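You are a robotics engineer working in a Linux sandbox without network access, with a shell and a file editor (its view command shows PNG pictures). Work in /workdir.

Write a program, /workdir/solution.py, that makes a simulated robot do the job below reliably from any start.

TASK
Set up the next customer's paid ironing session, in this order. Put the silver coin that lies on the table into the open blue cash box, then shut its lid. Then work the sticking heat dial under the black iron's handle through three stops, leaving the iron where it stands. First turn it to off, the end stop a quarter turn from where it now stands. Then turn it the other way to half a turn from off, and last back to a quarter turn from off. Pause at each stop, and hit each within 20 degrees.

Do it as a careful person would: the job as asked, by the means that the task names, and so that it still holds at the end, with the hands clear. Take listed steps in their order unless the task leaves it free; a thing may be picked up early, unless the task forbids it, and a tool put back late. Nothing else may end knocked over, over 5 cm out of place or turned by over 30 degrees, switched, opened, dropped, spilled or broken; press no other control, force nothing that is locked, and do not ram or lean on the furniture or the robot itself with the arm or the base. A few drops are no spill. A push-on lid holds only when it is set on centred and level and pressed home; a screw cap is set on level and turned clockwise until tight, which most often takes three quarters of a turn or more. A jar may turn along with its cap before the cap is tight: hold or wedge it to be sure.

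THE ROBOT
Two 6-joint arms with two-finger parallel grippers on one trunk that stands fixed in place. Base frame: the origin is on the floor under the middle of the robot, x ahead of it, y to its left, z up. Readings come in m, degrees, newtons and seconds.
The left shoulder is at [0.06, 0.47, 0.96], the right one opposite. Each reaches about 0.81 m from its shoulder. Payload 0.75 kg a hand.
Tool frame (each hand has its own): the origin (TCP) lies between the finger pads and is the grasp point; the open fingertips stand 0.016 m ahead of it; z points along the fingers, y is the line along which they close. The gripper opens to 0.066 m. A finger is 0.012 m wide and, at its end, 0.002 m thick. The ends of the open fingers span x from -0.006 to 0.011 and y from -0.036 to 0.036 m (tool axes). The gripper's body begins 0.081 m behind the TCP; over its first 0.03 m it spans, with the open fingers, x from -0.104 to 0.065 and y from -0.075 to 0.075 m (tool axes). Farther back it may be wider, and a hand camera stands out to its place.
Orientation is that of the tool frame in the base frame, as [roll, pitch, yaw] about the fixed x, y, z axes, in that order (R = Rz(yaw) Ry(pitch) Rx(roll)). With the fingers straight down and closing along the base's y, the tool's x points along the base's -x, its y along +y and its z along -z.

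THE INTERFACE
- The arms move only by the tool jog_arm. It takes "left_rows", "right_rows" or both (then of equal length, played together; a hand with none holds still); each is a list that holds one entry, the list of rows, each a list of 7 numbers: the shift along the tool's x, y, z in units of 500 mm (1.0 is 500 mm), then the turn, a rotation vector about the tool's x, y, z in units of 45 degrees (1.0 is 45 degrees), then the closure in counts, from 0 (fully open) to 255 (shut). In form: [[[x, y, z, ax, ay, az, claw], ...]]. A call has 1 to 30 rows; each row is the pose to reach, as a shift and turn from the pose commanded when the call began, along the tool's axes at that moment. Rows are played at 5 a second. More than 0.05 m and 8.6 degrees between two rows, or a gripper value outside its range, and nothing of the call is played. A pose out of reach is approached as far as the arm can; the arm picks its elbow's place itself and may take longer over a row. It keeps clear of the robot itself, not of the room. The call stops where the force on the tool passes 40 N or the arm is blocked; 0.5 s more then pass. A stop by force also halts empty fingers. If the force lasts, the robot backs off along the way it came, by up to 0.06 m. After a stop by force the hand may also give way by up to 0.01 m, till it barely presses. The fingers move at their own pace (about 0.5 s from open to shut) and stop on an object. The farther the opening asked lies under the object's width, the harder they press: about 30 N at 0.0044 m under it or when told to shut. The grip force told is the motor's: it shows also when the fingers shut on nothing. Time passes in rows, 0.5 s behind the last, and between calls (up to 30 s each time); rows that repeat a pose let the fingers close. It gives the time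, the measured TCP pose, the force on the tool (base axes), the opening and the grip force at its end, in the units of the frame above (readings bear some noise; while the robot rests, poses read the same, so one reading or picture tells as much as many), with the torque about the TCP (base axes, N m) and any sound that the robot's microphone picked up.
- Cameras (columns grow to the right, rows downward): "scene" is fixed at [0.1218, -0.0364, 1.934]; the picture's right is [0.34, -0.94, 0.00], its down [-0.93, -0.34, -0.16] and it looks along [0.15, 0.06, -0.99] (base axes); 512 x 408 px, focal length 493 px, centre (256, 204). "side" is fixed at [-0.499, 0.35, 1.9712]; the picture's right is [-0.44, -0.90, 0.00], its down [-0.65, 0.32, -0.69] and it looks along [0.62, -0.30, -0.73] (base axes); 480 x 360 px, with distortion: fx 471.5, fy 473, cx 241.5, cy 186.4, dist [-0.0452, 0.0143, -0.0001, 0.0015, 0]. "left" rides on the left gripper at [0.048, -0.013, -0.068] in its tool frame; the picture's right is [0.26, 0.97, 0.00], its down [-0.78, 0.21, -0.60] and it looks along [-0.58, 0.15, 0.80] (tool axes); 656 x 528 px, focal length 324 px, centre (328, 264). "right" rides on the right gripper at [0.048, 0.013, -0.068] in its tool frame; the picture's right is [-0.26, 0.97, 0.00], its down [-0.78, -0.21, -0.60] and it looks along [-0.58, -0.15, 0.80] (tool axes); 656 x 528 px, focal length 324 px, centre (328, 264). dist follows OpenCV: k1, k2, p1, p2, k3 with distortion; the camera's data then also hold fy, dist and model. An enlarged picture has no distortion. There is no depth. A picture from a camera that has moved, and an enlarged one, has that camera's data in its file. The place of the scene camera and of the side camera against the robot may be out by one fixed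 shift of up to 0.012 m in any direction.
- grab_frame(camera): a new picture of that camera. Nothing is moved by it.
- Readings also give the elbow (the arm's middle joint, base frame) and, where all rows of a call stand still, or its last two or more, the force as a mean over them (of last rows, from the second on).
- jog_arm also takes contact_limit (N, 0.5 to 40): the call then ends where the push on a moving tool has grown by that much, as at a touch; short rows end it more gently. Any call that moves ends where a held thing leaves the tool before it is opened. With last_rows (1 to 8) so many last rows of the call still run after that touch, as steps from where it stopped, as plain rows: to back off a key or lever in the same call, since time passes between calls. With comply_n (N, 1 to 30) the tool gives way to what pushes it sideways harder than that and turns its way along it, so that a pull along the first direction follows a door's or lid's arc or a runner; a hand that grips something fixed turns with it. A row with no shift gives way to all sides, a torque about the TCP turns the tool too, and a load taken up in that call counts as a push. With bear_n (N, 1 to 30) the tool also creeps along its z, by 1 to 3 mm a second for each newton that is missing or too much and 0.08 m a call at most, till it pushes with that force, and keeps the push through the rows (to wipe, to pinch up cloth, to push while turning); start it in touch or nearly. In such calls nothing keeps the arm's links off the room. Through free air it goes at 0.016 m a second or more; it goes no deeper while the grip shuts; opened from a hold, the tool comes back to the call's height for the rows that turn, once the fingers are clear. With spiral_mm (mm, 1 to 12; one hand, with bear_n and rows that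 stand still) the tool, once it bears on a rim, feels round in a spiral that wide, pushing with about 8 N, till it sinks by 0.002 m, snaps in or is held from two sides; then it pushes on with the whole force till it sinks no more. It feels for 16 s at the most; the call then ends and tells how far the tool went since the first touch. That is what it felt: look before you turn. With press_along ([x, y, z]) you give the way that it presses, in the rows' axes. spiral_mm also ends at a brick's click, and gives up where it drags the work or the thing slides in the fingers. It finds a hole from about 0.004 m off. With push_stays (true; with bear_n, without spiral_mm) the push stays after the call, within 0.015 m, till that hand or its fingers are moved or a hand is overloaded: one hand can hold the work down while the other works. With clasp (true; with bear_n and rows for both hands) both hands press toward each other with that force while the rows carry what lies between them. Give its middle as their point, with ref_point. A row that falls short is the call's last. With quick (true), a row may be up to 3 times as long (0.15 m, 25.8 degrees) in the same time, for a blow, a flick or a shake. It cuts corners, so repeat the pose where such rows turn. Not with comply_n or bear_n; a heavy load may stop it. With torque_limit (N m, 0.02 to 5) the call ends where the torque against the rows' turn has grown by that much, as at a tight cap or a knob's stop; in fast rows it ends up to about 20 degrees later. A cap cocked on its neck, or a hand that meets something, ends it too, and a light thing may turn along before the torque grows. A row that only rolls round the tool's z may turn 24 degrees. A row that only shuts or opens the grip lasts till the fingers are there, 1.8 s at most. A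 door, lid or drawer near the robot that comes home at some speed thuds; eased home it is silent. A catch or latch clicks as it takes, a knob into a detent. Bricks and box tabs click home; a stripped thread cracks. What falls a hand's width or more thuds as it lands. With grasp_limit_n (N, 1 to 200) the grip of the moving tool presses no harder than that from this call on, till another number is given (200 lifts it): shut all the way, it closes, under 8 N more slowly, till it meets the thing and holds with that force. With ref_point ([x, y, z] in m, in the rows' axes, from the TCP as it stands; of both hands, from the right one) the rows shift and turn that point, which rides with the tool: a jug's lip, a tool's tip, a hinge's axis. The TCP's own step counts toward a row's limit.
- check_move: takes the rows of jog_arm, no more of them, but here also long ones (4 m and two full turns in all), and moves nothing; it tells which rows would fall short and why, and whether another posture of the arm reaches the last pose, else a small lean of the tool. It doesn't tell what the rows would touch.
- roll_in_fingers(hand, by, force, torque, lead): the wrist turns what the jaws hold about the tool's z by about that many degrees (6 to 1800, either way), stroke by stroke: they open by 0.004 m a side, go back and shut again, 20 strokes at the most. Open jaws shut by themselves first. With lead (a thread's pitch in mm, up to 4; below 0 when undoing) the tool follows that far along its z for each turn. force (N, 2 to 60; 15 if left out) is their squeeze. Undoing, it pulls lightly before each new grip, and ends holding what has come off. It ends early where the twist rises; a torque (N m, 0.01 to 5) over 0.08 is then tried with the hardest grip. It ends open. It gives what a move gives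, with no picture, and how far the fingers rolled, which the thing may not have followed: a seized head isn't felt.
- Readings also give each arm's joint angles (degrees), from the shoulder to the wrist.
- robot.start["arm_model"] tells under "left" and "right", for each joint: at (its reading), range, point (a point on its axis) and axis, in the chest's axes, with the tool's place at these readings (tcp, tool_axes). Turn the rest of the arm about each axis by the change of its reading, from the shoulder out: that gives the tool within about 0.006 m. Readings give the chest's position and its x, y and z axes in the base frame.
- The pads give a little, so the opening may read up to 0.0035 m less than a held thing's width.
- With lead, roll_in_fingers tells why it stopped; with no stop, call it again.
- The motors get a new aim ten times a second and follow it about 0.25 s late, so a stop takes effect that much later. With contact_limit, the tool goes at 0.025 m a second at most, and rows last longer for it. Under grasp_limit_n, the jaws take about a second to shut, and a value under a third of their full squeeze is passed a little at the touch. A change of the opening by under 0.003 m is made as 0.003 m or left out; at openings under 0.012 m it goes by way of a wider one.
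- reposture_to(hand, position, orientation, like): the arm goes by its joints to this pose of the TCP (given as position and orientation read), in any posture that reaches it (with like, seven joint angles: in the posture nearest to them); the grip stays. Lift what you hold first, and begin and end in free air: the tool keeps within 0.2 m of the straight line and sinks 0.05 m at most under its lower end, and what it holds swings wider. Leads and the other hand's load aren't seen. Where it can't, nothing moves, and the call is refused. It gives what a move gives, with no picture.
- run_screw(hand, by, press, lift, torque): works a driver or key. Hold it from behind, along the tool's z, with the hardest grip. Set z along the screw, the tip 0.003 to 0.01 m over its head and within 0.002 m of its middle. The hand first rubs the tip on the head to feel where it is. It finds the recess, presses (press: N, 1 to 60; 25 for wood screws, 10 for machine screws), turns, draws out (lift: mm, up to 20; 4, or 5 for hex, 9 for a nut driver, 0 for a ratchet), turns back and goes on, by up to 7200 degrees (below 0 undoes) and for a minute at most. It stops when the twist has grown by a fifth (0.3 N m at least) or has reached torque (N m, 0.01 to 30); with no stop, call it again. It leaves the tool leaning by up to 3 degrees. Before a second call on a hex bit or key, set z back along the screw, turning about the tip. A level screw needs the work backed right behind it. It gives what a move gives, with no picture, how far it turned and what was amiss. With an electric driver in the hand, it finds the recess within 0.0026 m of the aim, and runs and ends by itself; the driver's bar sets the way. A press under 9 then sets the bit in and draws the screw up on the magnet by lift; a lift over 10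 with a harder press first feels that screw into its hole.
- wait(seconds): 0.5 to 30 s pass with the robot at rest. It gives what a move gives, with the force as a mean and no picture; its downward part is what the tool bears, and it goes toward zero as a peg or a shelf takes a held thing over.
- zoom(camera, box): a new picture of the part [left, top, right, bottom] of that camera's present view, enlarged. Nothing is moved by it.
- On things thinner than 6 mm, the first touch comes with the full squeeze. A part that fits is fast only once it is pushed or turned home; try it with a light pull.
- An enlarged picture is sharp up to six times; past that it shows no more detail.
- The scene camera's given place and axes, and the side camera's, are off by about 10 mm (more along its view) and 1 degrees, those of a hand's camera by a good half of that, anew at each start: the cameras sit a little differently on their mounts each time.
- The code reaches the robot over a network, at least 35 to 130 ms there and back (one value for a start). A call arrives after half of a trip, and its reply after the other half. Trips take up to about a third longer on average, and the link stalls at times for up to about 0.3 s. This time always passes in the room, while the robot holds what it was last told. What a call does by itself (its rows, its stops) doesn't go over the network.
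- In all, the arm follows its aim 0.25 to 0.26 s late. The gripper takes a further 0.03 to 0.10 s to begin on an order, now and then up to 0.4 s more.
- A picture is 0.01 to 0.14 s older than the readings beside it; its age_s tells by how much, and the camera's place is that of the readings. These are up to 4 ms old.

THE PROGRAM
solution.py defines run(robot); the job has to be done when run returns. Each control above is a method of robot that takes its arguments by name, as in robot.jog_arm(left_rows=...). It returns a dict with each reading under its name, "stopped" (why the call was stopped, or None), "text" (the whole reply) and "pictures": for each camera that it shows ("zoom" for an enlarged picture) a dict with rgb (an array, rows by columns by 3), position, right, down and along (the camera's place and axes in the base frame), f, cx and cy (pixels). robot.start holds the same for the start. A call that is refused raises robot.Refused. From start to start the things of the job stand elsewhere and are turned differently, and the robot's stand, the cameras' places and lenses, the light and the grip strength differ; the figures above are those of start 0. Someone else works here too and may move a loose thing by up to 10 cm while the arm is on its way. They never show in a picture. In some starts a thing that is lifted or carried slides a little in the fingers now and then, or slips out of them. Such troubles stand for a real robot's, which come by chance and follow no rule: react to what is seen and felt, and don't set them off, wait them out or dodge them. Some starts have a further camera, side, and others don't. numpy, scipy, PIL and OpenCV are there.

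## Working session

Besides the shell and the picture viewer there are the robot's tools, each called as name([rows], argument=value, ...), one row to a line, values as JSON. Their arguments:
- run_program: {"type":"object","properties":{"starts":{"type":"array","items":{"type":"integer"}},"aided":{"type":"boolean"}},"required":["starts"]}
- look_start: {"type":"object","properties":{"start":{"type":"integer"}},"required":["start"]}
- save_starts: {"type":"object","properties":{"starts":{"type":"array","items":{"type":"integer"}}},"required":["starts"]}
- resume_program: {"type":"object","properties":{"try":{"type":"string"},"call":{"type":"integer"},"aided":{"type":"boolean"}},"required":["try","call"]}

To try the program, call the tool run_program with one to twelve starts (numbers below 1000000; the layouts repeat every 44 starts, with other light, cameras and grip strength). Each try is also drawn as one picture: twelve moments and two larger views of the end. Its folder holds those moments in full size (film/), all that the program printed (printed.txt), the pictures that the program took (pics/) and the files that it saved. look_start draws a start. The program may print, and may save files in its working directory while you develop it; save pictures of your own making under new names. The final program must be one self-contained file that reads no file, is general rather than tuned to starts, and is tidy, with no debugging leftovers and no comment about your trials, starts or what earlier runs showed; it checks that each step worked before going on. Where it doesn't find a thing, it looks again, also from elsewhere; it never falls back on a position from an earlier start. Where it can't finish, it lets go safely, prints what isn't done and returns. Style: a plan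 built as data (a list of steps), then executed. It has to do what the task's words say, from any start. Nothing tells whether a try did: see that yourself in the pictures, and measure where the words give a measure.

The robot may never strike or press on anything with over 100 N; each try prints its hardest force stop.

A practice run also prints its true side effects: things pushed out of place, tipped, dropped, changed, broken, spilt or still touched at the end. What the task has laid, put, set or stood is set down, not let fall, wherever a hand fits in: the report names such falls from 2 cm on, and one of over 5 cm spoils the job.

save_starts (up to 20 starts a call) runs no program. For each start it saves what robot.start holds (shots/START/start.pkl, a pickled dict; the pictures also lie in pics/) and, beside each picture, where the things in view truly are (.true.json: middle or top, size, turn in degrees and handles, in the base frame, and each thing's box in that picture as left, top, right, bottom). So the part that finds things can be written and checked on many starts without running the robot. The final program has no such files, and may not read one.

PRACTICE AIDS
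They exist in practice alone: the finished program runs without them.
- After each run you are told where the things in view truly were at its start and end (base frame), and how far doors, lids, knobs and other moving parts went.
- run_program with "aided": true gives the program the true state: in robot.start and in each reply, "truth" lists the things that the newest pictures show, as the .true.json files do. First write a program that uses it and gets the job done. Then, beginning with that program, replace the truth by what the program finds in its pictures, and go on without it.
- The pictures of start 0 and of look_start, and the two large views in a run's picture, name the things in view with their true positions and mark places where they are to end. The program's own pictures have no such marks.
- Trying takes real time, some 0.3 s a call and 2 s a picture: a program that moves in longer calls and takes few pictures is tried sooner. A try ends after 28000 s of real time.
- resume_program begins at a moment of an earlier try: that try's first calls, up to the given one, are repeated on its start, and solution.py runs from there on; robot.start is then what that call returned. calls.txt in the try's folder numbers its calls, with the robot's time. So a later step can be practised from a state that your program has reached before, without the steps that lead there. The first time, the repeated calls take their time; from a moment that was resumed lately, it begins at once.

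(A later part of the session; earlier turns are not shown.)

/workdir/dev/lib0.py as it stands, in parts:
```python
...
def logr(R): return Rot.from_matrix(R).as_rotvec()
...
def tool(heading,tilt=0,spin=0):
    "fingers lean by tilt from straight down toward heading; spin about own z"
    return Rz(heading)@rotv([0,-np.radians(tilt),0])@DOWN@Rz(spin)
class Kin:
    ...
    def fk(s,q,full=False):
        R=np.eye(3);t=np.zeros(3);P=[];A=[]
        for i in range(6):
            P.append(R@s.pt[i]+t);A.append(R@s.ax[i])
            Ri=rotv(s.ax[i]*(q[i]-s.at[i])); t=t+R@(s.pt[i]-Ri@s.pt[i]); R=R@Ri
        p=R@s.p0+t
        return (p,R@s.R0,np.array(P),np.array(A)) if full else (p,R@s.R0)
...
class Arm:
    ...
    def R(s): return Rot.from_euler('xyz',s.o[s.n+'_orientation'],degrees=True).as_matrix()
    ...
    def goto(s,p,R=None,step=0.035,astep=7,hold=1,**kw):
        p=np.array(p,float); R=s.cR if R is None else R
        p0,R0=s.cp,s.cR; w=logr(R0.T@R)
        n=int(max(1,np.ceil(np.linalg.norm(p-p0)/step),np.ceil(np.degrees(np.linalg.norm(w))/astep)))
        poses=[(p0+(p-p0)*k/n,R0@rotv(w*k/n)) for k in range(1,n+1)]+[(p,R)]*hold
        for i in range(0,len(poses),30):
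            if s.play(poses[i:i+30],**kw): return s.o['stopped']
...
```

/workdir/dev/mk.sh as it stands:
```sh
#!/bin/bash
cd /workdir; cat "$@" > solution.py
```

```bash
cd /workdir; cat > dev/s.py <<'E'
import sys; sys.path.insert(0,'dev')
from lib0 import *
import matplotlib
E
python -c "import matplotlib" ; cat > dev/jm.py <<'E'
import sys; sys.path.insert(0,'dev')
from lib0 import *
def load(f):
    d=pickle.load(open(f,'rb')); K=Kin(d['model']['right'],np.array(d['chest'])); rows=[]
    def ik(p,R,q):
        for _ in range(8):
            pp,RR,P,A=K.fk(q,True); J=np.vstack([np.cross(A,pp-P).T,A.T]); q=q+np.linalg.solve(J,np.r_[p-pp,logr(R@RR.T)])
        return q,J
    for l in d['log']:
        o=l['o']; q0=np.radians(np.array(o['right_joint angles'])[[0,1,3,4,5,6]]); p=np.array(o['right_position']); R=Rot.from_euler('xyz',o['right_orientation'],degrees=True).as_matrix()
        q,J=ik(p,R,q0); qc,_=ik(l['cp'],l['cR'],q0); F=np.array(o.get('right_mean force',o['right_force']))
        rows.append(dict(tag=l['tag'],q=q,qc=qc,q0=q0,tau=J.T@np.r_[F,o['right_wrist_torque']],p=p,cp=l['cp'],F=F))
    return rows
if __name__=='__main__':
    r=load('runs/012_start26/log.pkl'); prev=r[0]
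    for x in r[:62]:
        print('%-8s'%x['tag'],'e',((x['p']-x['cp'])*1e3).round(1),'F',x['F'].round(1),'dq',np.degrees(x['q']-prev['q']).round(2),'qc-q',np.degrees(x['qc']-x['q']).round(2),'tau',x['tau'].round(2)); prev=x
    for s in (26,3,9):
        r=load(f'runs/012_start{s}/log.pkl')[1:]
        E=np.array([x['qc']-x['q'] for x in r]); T=np.array([x['tau'] for x in r])
        for j in range(6):
            A=np.c_[T[:,j],np.ones(len(T))]; c=np.linalg.lstsq(A,E[:,j],rcond=None)[0]; print(s,j,'deg/Nm',np.degrees(c).round(2),'res',np.degrees((A@c-E[:,j]).std()).round(3),'range',np.degrees(np.percentile(E[:,j],[5,95])).round(2))
E
python dev/jm.py
```

```text
start    e [0. 0. 0.] F [-0.8 -0.2  0. ] dq [0. 0. 0. 0. 0. 0.] qc-q [0. 0. 0. 0. 0. 0.] tau [-0.05 -0.14  0.1  -0.03  0.18 -0.  ]
go       e [ 2.1 -2.5  4.5] F [0.8 0.1 6. ] dq [ 34.01  12.94  29.23 -44.82 -74.04  64.76] qc-q [ 0.3   0.3   0.3   0.41 -0.25  0.11] tau [-0.31 -2.24 -2.3  -0.44 -0.12  0.02]
ax0 2    e [ 0.1 -2.6  2.3] F [-3.7 -2.4  3.2] dq [-0.06  0.24  0.04  0.18 -0.06 -0.22] qc-q [ 0.14  0.36 -0.07  0.38 -0.31  0.04] tau [-0.51 -1.27  0.17 -0.1   0.8  -0.03]
ax0 4    e [-1.7 -2.5  1.2] F [-7.8 -4.   0.6] dq [-0.02  0.16  0.01 -0.02 -0.06  0.  ] qc-q [-0.05  0.5  -0.41  0.55 -0.36 -0.24] tau [-0.47 -0.38  2.28  0.25  1.5  -0.06]
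ax0 6    e [-3.5 -1.8  0. ] F [-11.2  -5.5  -1.3] dq [ 0.1   0.24 -0.06 -0.12  0.03  0.09] qc-q [-0.36  0.56 -0.68  0.81 -0.5  -0.62] tau [-0.45  0.27  3.99  0.59  2.06 -0.04]
ax0 9    e [-3.4 -1.9 -0.8] F [-11.2  -5.2  -1.5] dq [-0.37  0.54 -0.48  0.29 -0.23 -0.48] qc-q [-0.3   0.48 -0.71  0.75 -0.42 -0.57] tau [-0.35  0.42  4.07  0.59  2.08 -0.07]
ax0 12   e [-3.5 -1.4 -0.7] F [-11.7  -5.2  -1.4] dq [-0.28  0.44 -0.52  0.3  -0.21 -0.47] qc-q [-0.33  0.49 -0.7   0.68 -0.36 -0.52] tau [-0.29  0.35  4.15  0.64  2.09 -0.03]
ax0 20   e [-3.6 -1.6  0.2] F [-11.4  -5.3  -1.6] dq [-0.79  1.14 -1.54  0.92 -0.08 -1.48] qc-q [-0.32  0.54 -0.54  0.4  -0.65 -0.2 ] tau [-0.41  0.43  4.15  0.55  2.13 -0.06]
ax0 18   e [-1.4 -1.5  0.4] F [-3.4 -3.3  0.6] dq [-0.03 -0.03  0.04 -0.07 -0.17  0.04] qc-q [-0.09  0.27 -0.23  0.31 -0.39  0.05] tau [-0.77 -0.45  0.97  0.1   0.75  0.05]
ax0 16   e [ 0.3 -0.7  0.3] F [3.  0.3 1.6] dq [ 0.14  0.03 -0.01 -0.07  0.05  0.23] qc-q [-0.03 -0.06  0.13  0.21 -0.35  0.11] tau [-0.32 -0.64 -1.41 -0.23 -0.48  0.06]
ax0 14   e [ 0.5 -0.7 -2. ] F [6.8 3.4 3.2] dq [ 0.2  -0.01  0.39 -0.29  0.06  0.46] qc-q [-0.03 -0.35  0.09  0.34 -0.32 -0.06] tau [ 0.18 -1.07 -3.25 -0.45 -1.24  0.08]
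ax0 11   e [ 1.3  0.1 -4.4] F [9.8 4.4 0.4] dq [ 0.27 -0.04  0.44 -0.22 -0.07  0.39] qc-q [-0.01 -0.77  0.16  0.33 -0.1  -0.01] tau [ 0.26  0.02 -3.17 -0.39 -1.74  0.07]
ax0 8    e [ 2.3  0.6 -6.5] F [11.6  5.6 -0.3] dq [ 0.3   0.    0.34 -0.3   0.15  0.52] qc-q [ 0.   -1.22  0.33  0.39 -0.1  -0.1 ] tau [ 0.41  0.34 -3.55 -0.49 -2.03  0.04]
ax0 0    e [ 2.8  0.4 -8.1] F [13.6  6.7 -1.9] dq [ 0.74 -0.93  1.3  -0.52  0.37  0.89] qc-q [ 0.1  -1.48  0.36  0.31 -0.04  0.16] tau [ 0.49  1.12 -3.51 -0.43 -2.24  0.06]
ax0 -10  e [ 2.4  0.5 -8. ] F [13.2  7.1 -1.6] dq [ 1.18 -1.5   1.66 -0.77  0.71  1.61] qc-q [ 0.02 -1.47  0.32  0.38 -0.13 -0.05] tau [ 0.59  0.94 -3.64 -0.48 -2.25  0.07]
ax0 0    e [-2.3 -0.5 -2. ] F [-8.4 -4.2 -2.6] dq [-0.68  0.   -0.97  0.49 -0.18 -1.05] qc-q [-0.39  0.01 -0.34  0.59 -0.57 -0.4 ] tau [-0.38  0.97  3.71  0.58  1.72 -0.03]
ax1 2    e [-2.  -2.4 -1.6] F [-9.2 -6.5 -1.4] dq [-0.05 -0.03  0.   -0.03 -0.14 -0.02] qc-q [-0.04  0.25 -0.56  0.48 -0.21 -0.05] tau [-1.06  0.31  3.71  0.53  1.99  0.01]
ax1 4    e [-1.1 -2.3  0.4] F [-9.1 -8.7 -2. ] dq [ 0.18  0.09 -0.41  0.06  0.09  0.16] qc-q [ 0.09  0.37 -0.38  0.28 -0.09  0.12] tau [-1.66  0.15  3.88  0.49  1.95  0.05]
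ax1 6    e [-1.3 -2.5  0.2] F [-9.2 -8.2 -2. ] dq [ 0.3   0.17 -0.15 -0.17  0.18  0.36] qc-q [ 0.1   0.41 -0.46  0.32 -0.05  0.07] tau [-1.46  0.17  3.85  0.54  1.89  0.07]
ax1 9    e [-1.6 -2.8 -0.4] F [-9.1 -8.4 -2. ] dq [ 0.48  0.34 -0.3  -0.18  0.41  0.5 ] qc-q [ 0.08  0.38 -0.51  0.31 -0.15  0.04] tau [-1.51  0.14  3.81  0.51  1.87  0.06]
ax1 12   e [-1.3 -2.  -0.4] F [-8.4 -8.8 -1.8] dq [ 0.49  0.41 -0.46 -0.12  0.26  0.42] qc-q [ 0.04  0.29 -0.41  0.25 -0.09  0.06] tau [-1.72  0.08  3.65  0.45  1.87  0.05]
ax1 20   e [-1.2 -3.5  0.1] F [-9.  -9.2 -2.1] dq [ 0.96  0.67 -0.86 -0.25  0.76  0.8 ] qc-q [ 0.27  0.48 -0.52  0.07  0.01  0.4 ] tau [-1.75  0.18  3.96  0.54  2.01  0.07]
ax1 18   e [-1.  -1.4  0.3] F [-7.  -5.2  0.2] dq [ 0.02  0.01  0.   -0.17 -0.03  0.16] qc-q [-0.04  0.25 -0.28  0.34 -0.17 -0.03] tau [-0.76 -0.38  2.27  0.45  1.36  0.09]
ax1 16   e [-0.3 -0.4  0.2] F [-4.  -1.2  1.4] dq [-0.17  0.04 -0.02 -0.   -0.03 -0.11] qc-q [-0.16 -0.   -0.01  0.45 -0.35 -0.2 ] tau [ 0.07 -0.59  0.66  0.12  0.64  0.01]
ax1 14   e [0.5 0.6 0.4] F [2.5 4.9 3.6] dq [-0.24 -0.01 -0.03  0.14 -0.13 -0.3 ] qc-q [-0.23 -0.21  0.26  0.41 -0.44 -0.19] tau [ 1.19 -1.13 -2.5  -0.29 -0.89  0.01]
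ax1 11   e [ 0.4  0.6 -2.3] F [5.4 6.5 2.2] dq [-0.43 -0.01  0.42  0.15 -0.31 -0.4 ] qc-q [-0.24 -0.52  0.2   0.44 -0.45 -0.23] tau [ 1.39 -0.42 -2.83 -0.36 -1.33 -0.06]
ax1 8    e [ 0.3  1.1 -4.2] F [7.3 7.6 1.6] dq [-0.33 -0.03  0.33  0.05 -0.2  -0.3 ] qc-q [-0.36 -0.8   0.22  0.57 -0.57 -0.39] tau [ 1.43 -0.1  -3.19 -0.33 -1.58  0.01]
ax1 0    e [ 1.1  1.4 -9. ] F [11.   9.7 -0.9] dq [-1.28 -0.13  0.9   0.46 -1.   -1.2 ] qc-q [-0.32 -1.5   0.23  0.65 -0.43 -0.47] tau [ 1.71  1.04 -3.44 -0.37 -2.06 -0.03]
ax1 -10  e [ 1.2  1.  -7.7] F [11.5  9.6 -0.8] dq [-1.7  -1.17  1.03  1.07 -1.07 -2.15] qc-q [-0.22 -1.33  0.29  0.37 -0.44 -0.07] tau [ 1.74  1.02 -3.52 -0.36 -2.11 -0.05]
ax1 0    e [-1.4 -2.7 -5.8] F [-2.6 -4.1 -4.9] dq [ 1.23 -0.01 -0.29 -0.52  0.76  1.34] qc-q [ 0.15 -0.32 -0.52  0.1  -0.12  0.34] tau [-1.02  1.73  2.96  0.41  0.95  0.03]
ax2 2    e [-0.8 -2.2 -6.3] F [-3.4 -3.8 -6.2] dq [ 0.08  0.02 -0.29  0.02  0.26  0.  ] qc-q [ 0.07 -0.5  -0.47  0.48 -0.1  -0.16] tau [-0.72  2.19  3.5   0.47  0.97 -0.03]
ax2 4    e [-0.9 -2.3 -7.8] F [-2.2 -3.2 -6.8] dq [-0.    0.   -0.21  0.44  0.32 -0.45] qc-q [ 0.07 -0.66 -0.5   0.43 -0.13 -0.19] tau [-0.66  2.45  3.35  0.46  0.8  -0.03]
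ax2 6    e [-0.9 -2.4 -8.6] F [-1.  -2.3 -7.5] dq [ 0.   -0.03 -0.32  0.54  0.46 -0.65] qc-q [ 0.07 -0.79 -0.42  0.28 -0.3  -0.01] tau [-0.52  2.84  3.26  0.43  0.64 -0.06]
ax2 9    e [ -0.8  -2.5 -10.4] F [ 0.5 -1.3 -8. ] dq [-0.02 -0.05 -0.24  0.38  0.3  -0.59] qc-q [ 0.08 -0.97 -0.55  0.47 -0.16 -0.13] tau [-0.36  3.09  2.95  0.38  0.37 -0.09]
ax2 12   e [  0.1  -1.5 -10.7] F [ 0.  -0.8 -8.2] dq [ 0.01 -0.01 -0.55  0.6   0.33 -0.7 ] qc-q [ 0.08 -1.18 -0.38  0.42 -0.04 -0.11] tau [-0.12  3.19  3.08  0.54  0.34 -0.02]
ax2 20   e [ -0.1  -1.2 -13.5] F [ 2.4 -0.4 -9.3] dq [ 0.12 -0.25 -0.94  1.25  1.31 -1.48] qc-q [-0.04 -1.49 -0.47  0.58 -0.16 -0.39] tau [-0.38  3.74  2.95  0.47  0.2  -0.01]
ax2 18   e [  0.   -0.9 -11. ] F [ 3.3  2.8 -4.8] dq [ 0.06 -0.01 -0.04 -0.13  0.03  0.13] qc-q [-0.1  -1.34 -0.17  0.36 -0.48 -0.09] tau [ 0.31  2.48  1.03  0.34 -0.08  0.04]
ax2 16   e [ 0.9 -0.5 -7.8] F [ 4.8  3.3 -1.5] dq [-0.06 -0.08  0.03 -0.32 -0.4   0.28] qc-q [-0.04 -1.12  0.06  0.33 -0.39  0.07] tau [ 0.25  1.18 -0.62  0.07 -0.49  0.08]
ax2 14   e [ 1.2 -0.2 -5.8] F [8.  5.8 1. ] dq [-0.02 -0.02  0.12 -0.23 -0.32  0.36] qc-q [-0.02 -0.96  0.2   0.21 -0.36  0.16] tau [ 0.71  0.23 -2.75 -0.31 -1.37  0.04]
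ax2 11   e [ 1.2 -0.4 -3.7] F [7.3 5.8 2.8] dq [-0.02 -0.06  0.4  -0.63 -0.52  0.7 ] qc-q [ 0.   -0.68  0.18  0.3  -0.29  0.13] tau [ 0.8  -0.48 -3.24 -0.35 -1.36  0.06]
ax2 8    e [ 1.  -0.3 -2.2] F [6.1 5.  3.7] dq [ 0.07  0.05  0.36 -0.69 -0.37  0.85] qc-q [-0.07 -0.5   0.19  0.43 -0.36 -0.02] tau [ 0.72 -0.92 -3.21 -0.42 -1.2   0.01]
ax2 0    e [ 0.7 -0.6  2.4] F [2.9 3.  5.2] dq [-0.01  0.05  0.85 -1.34 -1.    1.66] qc-q [-0.06  0.07  0.32  0.19 -0.51  0.24] tau [ 0.46 -1.78 -2.89 -0.36 -0.73  0.06]
ax2 -10  e [ 0.3 -1.   4.5] F [-0.   0.9  6.4] dq [ 0.01  0.48  1.29 -2.27 -1.42  2.81] qc-q [-0.07  0.44  0.2   0.32 -0.5   0.01] tau [ 0.14 -2.39 -2.35 -0.37 -0.19  0.02]
ax2 0    e [-1.2 -1.6 -6.1] F [-4.6 -4.  -5.3] dq [-0.03  0.03 -0.43  1.83  0.94 -2.2 ] qc-q [-0.04 -0.44 -0.54  0.64 -0.02 -0.37] tau [-0.56  1.8   3.48  0.46  1.01 -0.06]
rnd      e [ 1.   1.2 -8.7] F [11.3  9.5 -0. ] dq [-0.82 -1.17  0.51 -1.76 -2.81 -0.59] qc-q [-0.2  -1.33  0.13  0.33 -0.27 -0.13] tau [ 1.6   0.92 -3.55 -0.26 -1.98  0.06]
rnd      e [-1.3 -2.5 -1.4] F [-8.8 -8.6 -0.6] dq [  4.     8.78  -5.1  -11.57   6.22  10.08] qc-q [ 0.11  0.21 -0.59  0.45  0.05 -0.31] tau [-1.74 -0.15  3.46  0.7   1.7   0.07]
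rnd      e [ 0.8 -0.1 -7.3] F [11.1  8.  -3. ] dq [  5.14 -10.06  14.7   -2.98   1.48  11.33] qc-q [ 0.04 -1.26  0.07  0.17 -0.08 -0.05] tau [ 1.07  1.06 -3.13 -0.54 -2.06  0.08]
rnd      e [-4.  -1.1 -0.4] F [-10.3  -5.8  -1.2] dq [ -8.31   2.29  -7.96  10.39 -14.45 -10.33] qc-q [-0.45  0.57 -0.7   0.78 -0.54 -0.96] tau [-0.51  0.29  3.86  0.43  1.75 -0.06]
rnd      e [-2.8 -2.   0.3] F [-9.5 -8.4 -1.4] dq [ 0.5   3.93 -2.96 -4.14  9.16 -4.44] qc-q [-0.03  0.56 -0.55 -0.14 -0.18 -0.04] tau [-1.55  0.11  3.83  0.54  1.73 -0.02]
rnd      e [ 0.4  1.2 -8.4] F [10.6  9.4 -0.5] dq [-1.11 -7.18  4.93 15.02 -2.98 -9.63] qc-q [-0.34 -1.28 -0.04  0.96 -0.16 -0.99] tau [ 1.51  0.88 -3.42 -0.26 -1.91 -0.02]
rnd      e [ 0.7  1.7 -7.9] F [11.7  8.2 -0. ] dq [ -3.96  -3.82   4.73  -5.24 -14.55   1.17] qc-q [-0.42 -1.22  0.12  1.17 -0.45 -1.11] tau [ 0.88  0.93 -3.41 -0.15 -1.43  0.06]
rnd      e [-2.9  0.1 -0.6] F [-11.2  -5.4  -2.9] dq [ -0.77  12.   -20.29  27.07  21.15 -34.47] qc-q [-0.24  0.42 -0.61  0.25  0.11 -0.13] tau [-0.07  0.46  4.05  0.29  1.99 -0.03]
rnd      e [ 0.6 -0.9  5. ] F [ 0.3 -1.2  4.5] dq [  6.53   2.41  -0.02 -26.58   1.32  28.82] qc-q [ 0.07  0.56 -0.09  0.58  0.22 -0.26] tau [-0.37 -2.32 -1.88 -0.38 -0.39  0.06]
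rnd      e [ 0.4  0.7 -6.8] F [10.9  8.5 -0.8] dq [  5.36 -10.8   17.29 -15.75  -2.59  31.48] qc-q [-0.21 -1.09  0.09  0.15 -0.41  0.07] tau [ 1.4   0.78 -3.45 -0.65 -2.12 -0.04]
rnd      e [ -2.2   1.2 -11. ] F [ 1.1  0.8 -7.9] dq [ -7.72  -0.43  -8.76  22.75   6.52 -33.7 ] qc-q [-0.51 -0.95 -0.77  0.68 -0.06 -1.02] tau [ 0.39  2.98  2.49  0.52 -0.05 -0.08]
rnd      e [-2.4 -2.8 -1. ] F [-8.8 -8.6 -2.5] dq [ 4.61 11.95 -9.52 -9.32  2.1   1.05] qc-q [-0.    0.43 -0.73  0.35 -0.1  -0.31] tau [-1.7   0.28  3.73  0.67  1.95  0.07]
rnd      e [ 1.5  2.9 -8.9] F [12.   8.8  1. ] dq [-5.4  -7.9   7.38  1.63 -8.61 -3.11] qc-q [-0.47 -1.48  0.24  0.76 -0.41 -0.67] tau [ 1.47  0.85 -3.65 -0.34 -2.08  0.05]
rnd      e [-1.6 -2.1  2.1] F [-8.5 -9.7 -2. ] dq [11.21  6.04 -2.88 -7.37 11.2  25.88] qc-q [-0.02  0.55 -0.29 -0.01 -0.32  0.57] tau [-2.01  0.23  3.95  0.82  2.24  0.07]
go       e [-0.5 -4.2 -0.8] F [ -8.7 -11.1  -0. ] dq [  6.06  18.39 -12.67  52.56  13.23 -78.53] qc-q [ 0.13  0.45 -0.89  0.46  0.34 -0.29] tau [-0.24  0.85  4.58 -0.16  2.52  0.01]
ax0 2    e [-1.  -3.  -0.4] F [-10.1 -11.1  -0.2] dq [-0.05  0.27 -0.52  0.    0.24 -0.35] qc-q [-0.03  0.39 -0.71  0.46  0.22 -0.15] tau [0.2  0.95 4.88 0.07 2.66 0.  ]
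ax0 4    e [-0.9 -2.7 -0.7] F [-10.7 -11.1  -0.2] dq [-0.19  0.29 -0.39 -0.    0.1  -0.29] qc-q [-0.04  0.32 -0.66  0.46  0.25 -0.06] tau [ 0.37  1.01  5.02  0.09  2.74 -0.02]
ax0 6    e [-0.6 -2.4 -0.1] F [-10.2 -10.8   0.1] dq [-0.21  0.23 -0.5   0.    0.27 -0.21] qc-q [-0.04  0.3  -0.5   0.46  0.11 -0.06] tau [ 0.27  0.92  4.83  0.03  2.75 -0.01]
26 0 deg/Nm [-0.12 -0.04] res 0.16 range [-0.37  0.28]
26 1 deg/Nm [-0.18 -0.45] res 0.782 range [-1.92  0.52]
26 2 deg/Nm [-0.11 -0.1 ] res 0.17 range [-0.7  0.4]
26 3 deg/Nm [-0.05  0.5 ] res 0.202 range [0.16 0.77]
26 4 deg/Nm [ 0.07 -0.16] res 0.229 range [-0.57  0.26]
26 5 deg/Nm [ 0.94 -0.2 ] res 0.267 range [-0.62  0.2 ]
3 0 deg/Nm [-0.07 -0.08] res 0.182 range [-0.39  0.23]
3 1 deg/Nm [-0.13 -0.54] res 0.751 range [-1.84  0.38]
3 2 deg/Nm [-0.11 -0.07] res 0.216 range [-0.74  0.55]
3 3 deg/Nm [0.   0.59] res 0.235 range [0.06 0.83]
3 4 deg/Nm [ 0.06 -0.19] res 0.358 range [-0.81  0.37]
3 5 deg/Nm [ 0.31 -0.38] res 0.26 range [-0.78  0.06]
9 0 deg/Nm [-0.08  0.17] res 0.148 range [-0.09  0.46]
9 1 deg/Nm [-0.1  -0.01] res 0.763 range [-1.27  0.97]
9 2 deg/Nm [-0.1  -0.09] res 0.136 range [-0.71  0.44]
9 3 deg/Nm [-0.23 -0.61] res 0.407 range [-1.29 -0.2 ]
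9 4 deg/Nm [0.05 0.2 ] res 0.224 range [-0.14  0.62]
9 5 deg/Nm [1.58 0.37] res 0.264 range [-0.03  0.84]Traceback (most recent call last):
  File "<string>", line 1, in <module>
    import matplotlib
ModuleNotFoundError: No module named 'matplotlib'
```

```bash
cd /workdir; cat > dev/e6.py <<'E'
def run(robot):
    log=[]
    for n,sg in (('right',-1),('left',1)):
        a=Arm(robot,n)
        def rec(tag): log.append(dict(tag=tag,n=n,cp=a.cp.copy(),cR=a.cR.copy(),o={k[len(n)+1:]:v for k,v in a.o.items() if k.startswith(n)}))
        rec('start')
        for x,y,z,h,t in ((0.3,.47,1.1,0,0),(0.3,.47,0.9,0,0),(0.45,.47,0.9,0,0),(0.6,.47,0.93,0,0),(0.6,.47,0.93,0,45),(0.7,.47,0.97,0,45),(0.45,.47,0.93,0,45),(0.5,.47,1.1,0,20),(0.55,.4,1.0,60,45),(0.55,.4,1.0,-40,45)):
            if n=='left': x=min(x,0.66); z+=0.13
            a.goto([x,sg*y,z],tool(h,t),hold=1); q=a.kin.ik(a.cp,a.cR,a.q)[0]
            for s in (-1,1,-1):
                a.goto(*a.kin.fk(q+s*np.radians([2,2,2,2,2,2])*np.array([1,1,-1,1,1,1])),hold=2,step=0.015); rec(s)
        a.goto([0.3,sg*.47,1.15],tool(0,0))
    pickle.dump(dict(log=log,model=robot.start['arm_model'],chest=robot.start['chest position']),open('log.pkl','wb'))
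E
dev/mk.sh dev/lib0.py dev/e6.py
```

```text
(no output)
```

run_program(starts=[26,14], aided=true)

```text
start 26: the program ran to its end; ended at 142 s after 82 calls; force stops 0; side effects: none; picture: runs/013_start26/film.png
truly, at the start (base frame, m): coin middle [0.292, 0.035, 0.781], turned 87.0 degrees; cash box middle [0.399, 0.224, 0.806], turned 95.0 degrees; cash box lid middle [0.27, 0.212, 0.914], turned to 105.0 degrees (shut 0.0, open 105.0); iron's heat dial middle [0.545, -0.135, 0.832], turned to 90.0 degrees (shut 0.0, open 270.0); coin middle [0.399, 0.166, 0.785], turned 104.0 degrees
truly, at the end (base frame, m): coin middle [0.292, 0.035, 0.781], turned 87.0 degrees; cash box middle [0.399, 0.224, 0.806], turned 95.0 degrees; cash box lid middle [0.27, 0.212, 0.914], turned to 105.0 degrees (shut 0.0, open 105.0); iron's heat dial middle [0.545, -0.135, 0.832], turned to 90.0 degrees (shut 0.0, open 270.0)
truly, parts that move: cash box lid turns from 0 (shut) to 105 (open) degrees: 105 at the start, 105 to 105 on the way, 105 at the end; iron's heat dial turns from 0 (shut) to 270 (open) degrees: 90 at the start, 90 to 90 on the way, 90 at the end; purple spray bottle's trigger turns from 0 (shut) to 20 (open) degrees: -0 at the start, -0 to -0 on the way, -0 at the end

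start 14: the program ran to its end; ended at 144 s after 82 calls; force stops 0; side effects: none; picture: runs/013_start14/film.png
truly, at the start (base frame, m): coin middle [0.436, -0.214, 0.781], turned -151.0 degrees; cash box middle [0.366, 0.097, 0.806], turned -105.0 degrees; cash box lid middle [0.491, 0.063, 0.914], turned to 105.0 degrees (shut 0.0, open 105.0); iron's heat dial middle [0.651, -0.254, 0.832], turned to 90.0 degrees (shut 0.0, open 270.0); coin middle [0.386, 0.151, 0.785], turned -96.0 degrees
truly, at the end (base frame, m): coin middle [0.436, -0.214, 0.781], turned -151.0 degrees; cash box middle [0.366, 0.097, 0.806], turned -105.0 degrees; cash box lid middle [0.491, 0.063, 0.914], turned to 105.0 degrees (shut 0.0, open 105.0); iron's heat dial middle [0.651, -0.254, 0.832], turned to 90.0 degrees (shut 0.0, open 270.0)
truly, parts that move: cash box lid turns from 0 (shut) to 105 (open) degrees: 105 at the start, 105 to 105 on the way, 105 at the end; iron's heat dial turns from 0 (shut) to 270 (open) degrees: 90 at the start, 90 to 90 on the way, 90 at the end
```

```bash
cd /workdir; cat > dev/s.py <<'E'
import sys; sys.path.insert(0,'dev')
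from lib0 import *
for st in (26,14):
  d=pickle.load(open(f'runs/013_start{st}/log.pkl','rb'))
  for n in ('right','left'):
    K=Kin(d['model'][n],np.array(d['chest'])); rows=[]
    def ik(p,R,q):
        for _ in range(8):
            pp,RR,P,A=K.fk(q,True); J=np.vstack([np.cross(A,pp-P).T,A.T]); q=q+np.linalg.solve(J,np.r_[p-pp,logr(R@RR.T)])
        return q,J,P
    for l in d['log']:
        if l['n']!=n or l['tag']=='start': continue
        o=l['o']; q0=np.radians(np.array(o['joint angles'])[[0,1,3,4,5,6]]); p=np.array(o['position']); R=Rot.from_euler('xyz',o['orientation'],degrees=True).as_matrix()
        q,J,P=ik(p,R,q0); qc=ik(l['cp'],l['cR'],q0)[0]; rows.append((np.degrees(qc-q),P,p,np.array(o['mean force']),J,np.degrees(q-q0),np.degrees(qc-q0)))
    for i in range(0,len(rows),3):
        a,b=rows[i+1],rows[i+2]; P=a[1]; h=lambda X:np.hypot(*(X-P[0])[:2])
        print(st,n[0],'f',((a[6]-b[6])/2*[1,1,-1,1,1,1]).round(2),'b',((a[6]+b[6])/2).round(2),'elb %.2f wr %.2f tcp %.2f'%(h(P[2]),h(P[4]),h(a[2])),'dF',((a[3]-b[3])/2).round(1),'q-q0',a[5].round(1))
E
python dev/s.py
```

```text
26 r f [0.15 0.75 0.45 0.05 0.15 0.2 ] b [ 0.16 -0.19 -0.05 -0.05 -0.07  0.16] elb 0.05 wr 0.25 tcp 0.24 dF [-10.6  -1.2  -8.3] q-q0 [ 0.   0.  -0.1 -0.   0.  -0. ]
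26 r f [0.15 0.85 0.35 0.1  0.1  0.2 ] b [ 0.06 -0.15  0.31 -0.1  -0.61  0.06] elb 0.00 wr 0.25 tcp 0.24 dF [-12.2  -1.2  -0.1] q-q0 [ 0. -0.  0. -0. -0.  0.]
26 r f [ 0.2   1.    0.25  0.25 -0.    0.15] b [ 0.01 -0.72  0.19 -0.05 -0.28  0.21] elb 0.13 wr 0.40 tcp 0.39 dF [-14.8  -0.7   0.8] q-q0 [ 0.1 -0.1  0.  -0.   0.  -0. ]
26 r f [ 0.    1.35  0.45  0.35  0.25 -0.15] b [-0.09 -1.2   0.23  0.05 -0.34 -0.09] elb 0.25 wr 0.55 tcp 0.54 dF [-27.8  -0.7  -2.5] q-q0 [ 0.  -0.   0.1 -0.  -0.1  0. ]
26 r f [ 0.05  1.15  0.2   0.5  -0.1  -0.15] b [ 0.06 -0.89  0.03 -0.38 -0.24  0.59] elb 0.15 wr 0.41 tcp 0.54 dF [-16.2  -0.3   2.3] q-q0 [ 0.   0.  -0.   0.3  0.  -0.3]
26 r f [ 0.    1.1   0.05  0.3  -0.05 -0.15] b [ 0.01 -1.14  0.09 -0.3  -0.3   0.41] elb 0.22 wr 0.51 tcp 0.64 dF [-22.6  -0.1  -0.3] q-q0 [-0.  -0.   0.  -0.1 -0.   0.2]
26 r f [ 0.25  0.8   0.3  -1.75  0.15  2.2 ] b [-0.08 -0.32 -0.22  0.62 -0.06 -0.83] elb 0.03 wr 0.26 tcp 0.39 dF [-12.8  -0.    1.7] q-q0 [-0.   0.  -0.   0.1  0.  -0.1]
26 r f [-0.    1.    0.35  0.25  0.1  -0.05] b [ 0.01 -0.77  0.13 -0.05 -0.27  0.11] elb 0.08 wr 0.38 tcp 0.44 dF [-16.1  -0.8  -7.7] q-q0 [-0.  -0.   0.   0.   0.1 -0.1]
26 r f [0.05 1.25 0.45 0.25 0.4  0.1 ] b [ 0.04 -0.86  0.04  0.31 -0.11 -0.11] elb 0.14 wr 0.43 tcp 0.50 dF [-17.    2.   -0.8] q-q0 [ 0.   0.  -0.  -0.   0.1  0. ]
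26 r f [0.2  1.15 0.45 0.3  0.25 0.15] b [ 0.04 -0.94  0.21 -0.09 -0.23  0.1 ] elb 0.14 wr 0.42 tcp 0.50 dF [-15.2  -7.3  -0.9] q-q0 [ 0.1  0.  -0.1  0.   0.1 -0. ]
26 l f [0.1  0.65 0.25 0.2  0.05 0.15] b [ 0.29 -0.07 -0.2  -0.39  0.05  0.  ] elb 0.00 wr 0.25 tcp 0.24 dF [-10.7   1.2 -14.5] q-q0 [-0.1 -0.1  0.1  0.   0.  -0. ]
26 l f [ 0.2   0.65  0.4   0.2  -0.    0.25] b [-0.01  0.   -0.33 -0.3   0.12 -0.  ] elb 0.05 wr 0.25 tcp 0.24 dF [-10.6   1.1  -5.5] q-q0 [ 0.  -0.  -0.1  0.1  0.1  0. ]
26 l f [0.15 0.75 0.3  0.2  0.15 0.1 ] b [ 0.15 -0.5  -0.09 -0.4  -0.17  0.15] elb 0.10 wr 0.40 tcp 0.39 dF [-16.6   0.8  -5.9] q-q0 [ 0.  -0.1  0.  -0.  -0.  -0. ]
26 l f [ 0.1   0.75 -0.95  0.15 -0.4   0.1 ] b [-0.05 -0.31 -1.06 -0.36  0.9  -0.14] elb 0.26 wr 0.53 tcp 0.53 dF [-9.2  0.2 -0.2] q-q0 [ 0.1  0.8 -1.6 -0.   0.9 -0. ]
26 l f [ 0.3   0.9   0.15 -0.   -0.05  0.35] b [-0.   -0.55 -0.52 -0.69  0.51  0.49] elb 0.11 wr 0.41 tcp 0.54 dF [-17.4   0.5  -4.3] q-q0 [ 0.   0.  -0.   0.1  0.  -0.1]
26 l f [ 0.1   1.2   0.35  0.35 -0.05 -0.15] b [-0.   -0.82 -0.21 -0.55  0.16  0.1 ] elb 0.17 wr 0.47 tcp 0.60 dF [-22.5   0.3  -7.7] q-q0 [-0. -0.  0.  0. -0. -0.]
26 l f [0.15 0.9  0.6  0.2  0.25 0.25] b [-0.05 -0.08 -0.74 -0.52  0.71  0.32] elb 0.04 wr 0.25 tcp 0.39 dF [-12.1   0.8  -4.9] q-q0 [ 0.1 -0.  -0.  -0.1  0.   0.2]
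26 l f [0.1  1.15 0.6  0.2  0.45 0.  ] b [-0.    0.46 -1.73 -0.3   0.99 -0.05] elb 0.13 wr 0.38 tcp 0.44 dF [-17.3   0.4 -14.7] q-q0 [-0.1 -0.1  0.2  0.1 -0.1 -0.1]
26 l f [0.15 1.15 0.5  0.2  0.25 0.15] b [-0.32 -0.63 -0.42 -0.12  0.1  -0.6 ] elb 0.17 wr 0.47 tcp 0.49 dF [-20.5  10.5  -9.4] q-q0 [-0.   0.  -0.1 -0.   0.  -0.1]
26 l f [0.05 0.95 0.3  0.35 0.15 0.05] b [ 0.13 -0.47 -0.59 -0.65  0.26  0.73] elb 0.09 wr 0.39 tcp 0.50 dF [-17.   -0.9  -7.3] q-q0 [-0.   0.   0.  -0.1 -0.1  0. ]
14 r f [0.05 0.65 0.45 0.15 0.2  0.05] b [ 0.94 -0.37  0.03 -0.94 -0.22  1.1 ] elb 0.05 wr 0.25 tcp 0.24 dF [-10.6  -1.   -9.1] q-q0 [-0. -0. -0. -0. -0.  0.]
14 r f [0.15 0.8  0.55 0.2  0.25 0.15] b [ 0.35 -0.5   0.1  -1.2  -0.08  1.19] elb 0.00 wr 0.25 tcp 0.24 dF [-12.   -1.3  -1.1] q-q0 [ 0.   0.1 -0.1  0.  -0.  -0. ]
14 r f [ 0.1   0.95  0.4   0.25  0.25 -0.  ] b [ 0.2  -0.66 -0.18 -1.25 -0.04  0.66] elb 0.13 wr 0.40 tcp 0.39 dF [-15.8  -0.8  -0.1] q-q0 [-0.   0.   0.  -0.   0.  -0.1]
14 r f [ 0.1   1.15  0.15  0.25 -0.1   0.2 ] b [ 0.2  -1.17 -0.23 -0.94  0.13  0.16] elb 0.25 wr 0.55 tcp 0.54 dF [-28.8  -0.3  -3.3] q-q0 [-0.  0. -0. -0.  0.  0.]
14 r f [ 0.15  0.95  0.3   1.1   0.15 -0.85] b [ 0.15 -0.68 -0.51 -4.3   0.03  3.81] elb 0.15 wr 0.41 tcp 0.54 dF [-16.6  -0.5   1.6] q-q0 [-0.1  0.  -0.   0.3 -0.  -0.3]
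14 r f [ 0.2   1.25  0.35 -0.1   0.05  0.5 ] b [ 0.1  -1.08 -0.34 -1.51  0.01  0.78] elb 0.21 wr 0.50 tcp 0.64 dF [-21.3  -0.4  -0.2] q-q0 [ 0.  -0.1  0.1 -0.  -0.1  0. ]
14 r f [ 0.3   0.8   0.5   1.65  0.4  -1.4 ] b [  0.25  -0.31  -0.35 -10.95  -0.09  10.33] elb 0.03 wr 0.26 tcp 0.39 dF [-12.8  -0.    1. ] q-q0 [-0.  -0.  -0.   0.1  0.1 -0. ]
14 r f [0.2  0.9  0.35 0.1  0.1  0.2 ] b [ 0.6  -0.55 -0.6  -1.1   0.23  0.47] elb 0.08 wr 0.38 tcp 0.44 dF [-16.8  -0.6  -8.8] q-q0 [-0.   0.  -0.1  0.  -0.  -0. ]
14 r f [0.1  0.95 0.3  0.25 0.15 0.1 ] b [ 0.11 -0.95 -0.44 -0.9  -0.17  0.33] elb 0.15 wr 0.43 tcp 0.50 dF [-17.6   2.2  -1.8] q-q0 [ 0.  -0.   0.  -0.1 -0.   0.1]
14 r f [ 0.1   1.1   0.65  0.55  0.2  -0.05] b [ 0.22 -0.5  -0.3  -0.94  0.41  0.29] elb 0.14 wr 0.42 tcp 0.49 dF [-15.6  -7.6  -1.6] q-q0 [ 0.   0.  -0.   0.1  0.1 -0. ]
14 l f [0.1 0.6 0.3 0.1 0.2 0. ] b [ 1.39 -0.1  -0.48 -1.19  0.21  0.75] elb 0.00 wr 0.25 tcp 0.24 dF [-10.2   0.3 -14.1] q-q0 [-0.1  0.  -0.   0.   0.  -0.1]
14 l f [ 0.1   0.7   0.35  0.3   0.05 -0.05] b [ 0.68 -0.14 -0.51 -0.89  0.37  0.78] elb 0.05 wr 0.25 tcp 0.24 dF [-10.2   1.   -6. ] q-q0 [ 0.1 -0.1  0.1 -0.  -0.   0. ]
14 l f [0.1  0.95 0.35 0.3  0.15 0.1 ] b [ 0.49 -0.89 -0.07 -0.99 -0.05  0.54] elb 0.10 wr 0.40 tcp 0.39 dF [-16.1   0.5  -5.2] q-q0 [-0.1 -0.  -0.1  0.1  0.1 -0. ]
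14 l f [0.05 2.2  2.35 0.3  1.35 0.25] b [-0.11  0.03 -1.89 -0.33  1.12  0.01] elb 0.26 wr 0.53 tcp 0.53 dF [-9.6  0.5 -0.4] q-q0 [-0.   0.1 -0.3  0.   0.1 -0. ]
14 l f [ 0.15  0.85  0.1   0.4  -0.1  -0.2 ] b [-0.16 -0.53 -0.44 -0.58  0.37  0.23] elb 0.11 wr 0.41 tcp 0.54 dF [-16.7   0.2  -3.9] q-q0 [ 0.1 -0.  -0.1 -0.2  0.1  0.2]
14 l f [0.15 1.2  0.5  0.2  0.3  0.2 ] b [-0.16 -0.6  -0.5  -0.39  0.13  0.04] elb 0.17 wr 0.47 tcp 0.60 dF [-20.4   0.5  -6.6] q-q0 [-0.1  0.   0.1  0.  -0.1 -0.1]
14 l f [ 0.05  0.75  0.45  0.15  0.15 -0.2 ] b [-0.08 -0.12 -0.52 -0.71  0.44  0.4 ] elb 0.04 wr 0.26 tcp 0.39 dF [-11.5   0.7  -4.5] q-q0 [ 0. -0. -0. -0.  0.  0.]
14 l f [0.1  1.3  0.95 0.25 0.65 0.1 ] b [ 0.09  0.37 -1.9  -0.44  1.16 -0.05] elb 0.14 wr 0.38 tcp 0.44 dF [-18.8   0.8 -16.7] q-q0 [-0.   0.1 -0.1  0.1 -0.  -0. ]
14 l f [ 0.1   1.25  0.9   0.45  0.5  -0.  ] b [-0.27 -0.33 -0.81 -0.07  0.36 -0.24] elb 0.17 wr 0.47 tcp 0.49 dF [-17.4   9.3  -7.7] q-q0 [ 0.  -0.   0.1 -0.  -0.1  0. ]
14 l f [0.1  0.85 0.2  0.2  0.15 0.25] b [-0.03 -0.35 -0.74 -0.31  0.49  0.45] elb 0.09 wr 0.39 tcp 0.50 dF [-15.3  -0.4  -6.3] q-q0 [ 0.   0.  -0.   0.1  0.  -0. ]
```

```bash
cd /workdir; cat > dev/s.py <<'E'
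import sys; sys.path.insert(0,'dev')
from jm import *
for s in (26,3,9):
    d=pickle.load(open(f'runs/012_start{s}/log.pkl','rb')); K=Kin(d['model']['right'],np.array(d['chest']))
    r=load(f'runs/012_start{s}/log.pkl')
    for part in (r[2:43],r[59:100]):
        T=[];E=[]
        for x in part:
            p,R,P,A=K.fk(x['q'],True); J=np.cross(A,P[4]-P)[:3]; T.append(J@x['F']); E.append(np.degrees(x['qc']-x['q0']))
        T=np.array(T);E=np.array(E); out=''
        for j in range(3):
            A=np.c_[T[:,j],np.ones(len(T))]; c=np.linalg.lstsq(A,E[:,j],rcond=None)[0]; out+=' | K %.2f Nm/deg b %.2f res %.2f tau %s'%(1/c[0],c[1],(A@c-E[:,j]).std(),np.percentile(T[:,j],[3,97]).round(1))
        print(s,out)
        if s==26:
            for t,e in list(zip(T,E))[:28]: print(t.round(2),e.round(2))
E
python dev/s.py
```

```text
26  | K -3.63 Nm/deg b -0.06 res 0.08 tau [-0.6  0.6] | K -2.54 Nm/deg b -0.26 res 0.11 tau [-1.8  3.2] | K -4.95 Nm/deg b -0.08 res 0.11 tau [-1.9  2.3]
[ 0.02 -1.77 -0.33] [ 0.14  0.39 -0.06  0.44 -0.25  0.04]
[ 0.3  -1.77  0.9 ] [-0.07  0.48 -0.39  0.58 -0.37 -0.24]
[ 0.52 -1.84  1.88] [-0.28  0.58 -0.63  0.63 -0.47 -0.43]
[ 0.59 -1.75  1.9 ] [-0.29  0.43 -0.73  0.66 -0.43 -0.46]
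[ 0.65 -1.84  1.95] [-0.29  0.48 -0.64  0.6  -0.48 -0.49]
[ 0.54 -1.75  1.97] [-0.28  0.58 -0.52  0.44 -0.54 -0.15]
[-0.29 -1.04  0.38] [-0.09  0.18 -0.17  0.27 -0.46  0.05]
[-0.43  0.01 -0.76] [-0.09 -0.12  0.18  0.21 -0.37  0.14]
[-0.26  0.38 -1.8 ] [ 0.01 -0.42  0.12  0.35 -0.27 -0.07]
[-0.54  1.76 -1.43] [ 0.01 -0.77  0.23  0.32 -0.13  0.06]
[-0.56  2.35 -1.54] [ 0.01 -1.22  0.34  0.29 -0.18 -0.01]
[-0.66  3.22 -1.41] [ 0.15 -1.51  0.47  0.29 -0.14  0.23]
[-0.56  3.09 -1.49] [ 0.06 -1.5   0.39  0.3  -0.12  0.03]
[ 0.4  -0.87  1.87] [-0.35 -0.01 -0.33  0.49 -0.54 -0.27]
[-0.03 -1.62  1.78] [-0.03  0.19 -0.46  0.35 -0.23  0.06]
[-0.59 -1.66  2.08] [ 0.08  0.4  -0.38  0.21 -0.11  0.18]
[-0.42 -1.61  2.07] [ 0.09  0.41 -0.42  0.28 -0.1   0.1 ]
[-0.47 -1.61  2.07] [ 0.14  0.42 -0.57  0.29 -0.07  0.06]
[-0.66 -1.61  1.96] [-0.    0.34 -0.42  0.41 -0.05 -0.09]
[-0.6  -1.65  2.13] [ 0.28  0.49 -0.59  0.17 -0.    0.35]
[ 0.04 -1.65  1.01] [-0.01  0.28 -0.25  0.28 -0.22 -0.03]
[ 0.45 -1.15  0.1 ] [-0.11  0.06 -0.    0.38 -0.33 -0.21]
[ 0.75 -0.21 -1.58] [-0.2  -0.25  0.24  0.49 -0.34 -0.3 ]
[ 0.63  0.79 -1.63] [-0.25 -0.47  0.2   0.57 -0.36 -0.34]
[ 0.57  1.34 -1.75] [-0.31 -0.79  0.15  0.55 -0.48 -0.29]
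[ 0.53  2.82 -1.65] [-0.25 -1.51  0.27  0.59 -0.34 -0.37]
[ 0.54  2.85 -1.7 ] [-0.24 -1.41  0.36  0.48 -0.52 -0.23]
[-0.58  0.68  1.91] [ 0.15 -0.41 -0.53  0.29 -0.14  0.13]
26  | K -2.55 Nm/deg b 0.01 res 0.09 tau [-0.4  0.4] | K -2.37 Nm/deg b -0.53 res 0.15 tau [-1.8  3.5] | K -4.77 Nm/deg b -0.04 res 0.13 tau [-1.9  2.4]
[ 0.22 -1.71  2.22] [-0.06  0.31 -0.63  0.5   0.16 -0.21]
[ 0.37 -1.74  2.28] [-0.06  0.32 -0.67  0.4   0.29 -0.11]
[ 0.28 -1.83  2.08] [-0.07  0.34 -0.52  0.4   0.12 -0.12]
[ 0.34 -1.72  2.21] [ 0.03  0.16 -0.54  0.4   0.21 -0.13]
[ 0.18 -1.77  2.1 ] [ 0.02  0.29 -0.66  0.4   0.21 -0.13]
[ 0.32 -1.59  2.3 ] [-0.07  0.08 -0.5   0.4   0.36 -0.23]
[ 0.16 -1.08  1.14] [ 0.12 -0.14 -0.03  0.4   0.22 -0.03]
[-0.44 -1.27 -1.43] [ 0.32 -0.37  0.33  0.4   0.08  0.17]
[-0.4  -0.3  -1.77] [ 0.32 -0.59  0.38  0.4  -0.05  0.27]
[-0.34  0.57 -1.82] [ 0.22 -0.92  0.41  0.4  -0.15  0.17]
[-0.39  1.3  -1.8 ] [ 0.33 -1.24  0.34  0.4  -0.15  0.18]
[-0.41  3.2  -1.8 ] [ 0.15 -2.    0.41  0.6  -0.26 -0.1 ]
[-0.35  3.41 -1.69] [ 0.12 -1.85  0.06  0.6  -0.07 -0.14]
[0.41 1.29 2.26] [-0.05 -0.8  -0.59  0.6   0.24 -0.4 ]
[-0.12  0.67  2.37] [ 0.13 -0.55 -0.59  0.6   0.09 -0.22]
[-0.36 -0.31  2.24] [ 0.1  -0.3  -0.5   0.6   0.14 -0.15]
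[-0.41 -0.78  2.32] [ 0.08 -0.04 -0.6   0.6   0.19 -0.17]
[-0.4  -1.64  2.25] [ 0.23  0.24 -0.62  0.6   0.22 -0.12]
[-0.4  -1.62  2.23] [ 0.19  0.23 -0.54  0.6   0.06 -0.06]
[-0.31 -1.72  2.14] [ 0.16  0.27 -0.62  0.6   0.1  -0.1 ]
[-0.12 -1.18  0.69] [-0.01  0.01 -0.1   0.6  -0.06 -0.26]
[ 0.16 -0.91 -1.1 ] [-0.18 -0.36  0.32  0.6  -0.23 -0.43]
[ 0.36 -0.55 -1.87] [-0.24 -0.62  0.34  0.6  -0.29 -0.49]
[ 0.44  0.54 -1.77] [-0.3  -1.    0.47  0.6  -0.32 -0.55]
[ 0.32  1.71 -1.57] [-0.25 -1.29  0.19  0.6  -0.16 -0.5 ]
[ 0.55  3.53 -1.64] [-0.05 -1.9   0.21  0.6  -0.26 -0.4 ]
[ 0.35  3.28 -1.72] [-0.25 -1.85  0.18  0.6  -0.19 -0.5 ]
[-0.34  0.59  2.11] [ 0.15 -0.6  -0.59  0.6   0.24 -0.2 ]
3  | K -4.16 Nm/deg b -0.16 res 0.11 tau [-0.6  0.6] | K -2.50 Nm/deg b -0.39 res 0.15 tau [-1.8  2.8] | K -4.40 Nm/deg b 0.02 res 0.21 tau [-1.9  2.3]
3  | K -3.19 Nm/deg b -0.04 res 0.08 tau [-0.4  0.4] | K -2.38 Nm/deg b -0.58 res 0.21 tau [-1.5  3.3] | K -5.65 Nm/deg b 0.01 res 0.16 tau [-1.9  2.3]
9  | K -3.82 Nm/deg b 0.27 res 0.08 tau [-0.7  0.7] | K -2.54 Nm/deg b 0.11 res 0.08 tau [-1.7  3.2] | K -5.03 Nm/deg b -0.05 res 0.07 tau [-2.2  2.8]
9  | K -2.19 Nm/deg b 0.08 res 0.06 tau [-0.4  0.4] | K -2.43 Nm/deg b 0.13 res 0.16 tau [-1.8  3.4] | K -5.22 Nm/deg b -0.02 res 0.08 tau [-2.2  2.8]
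```

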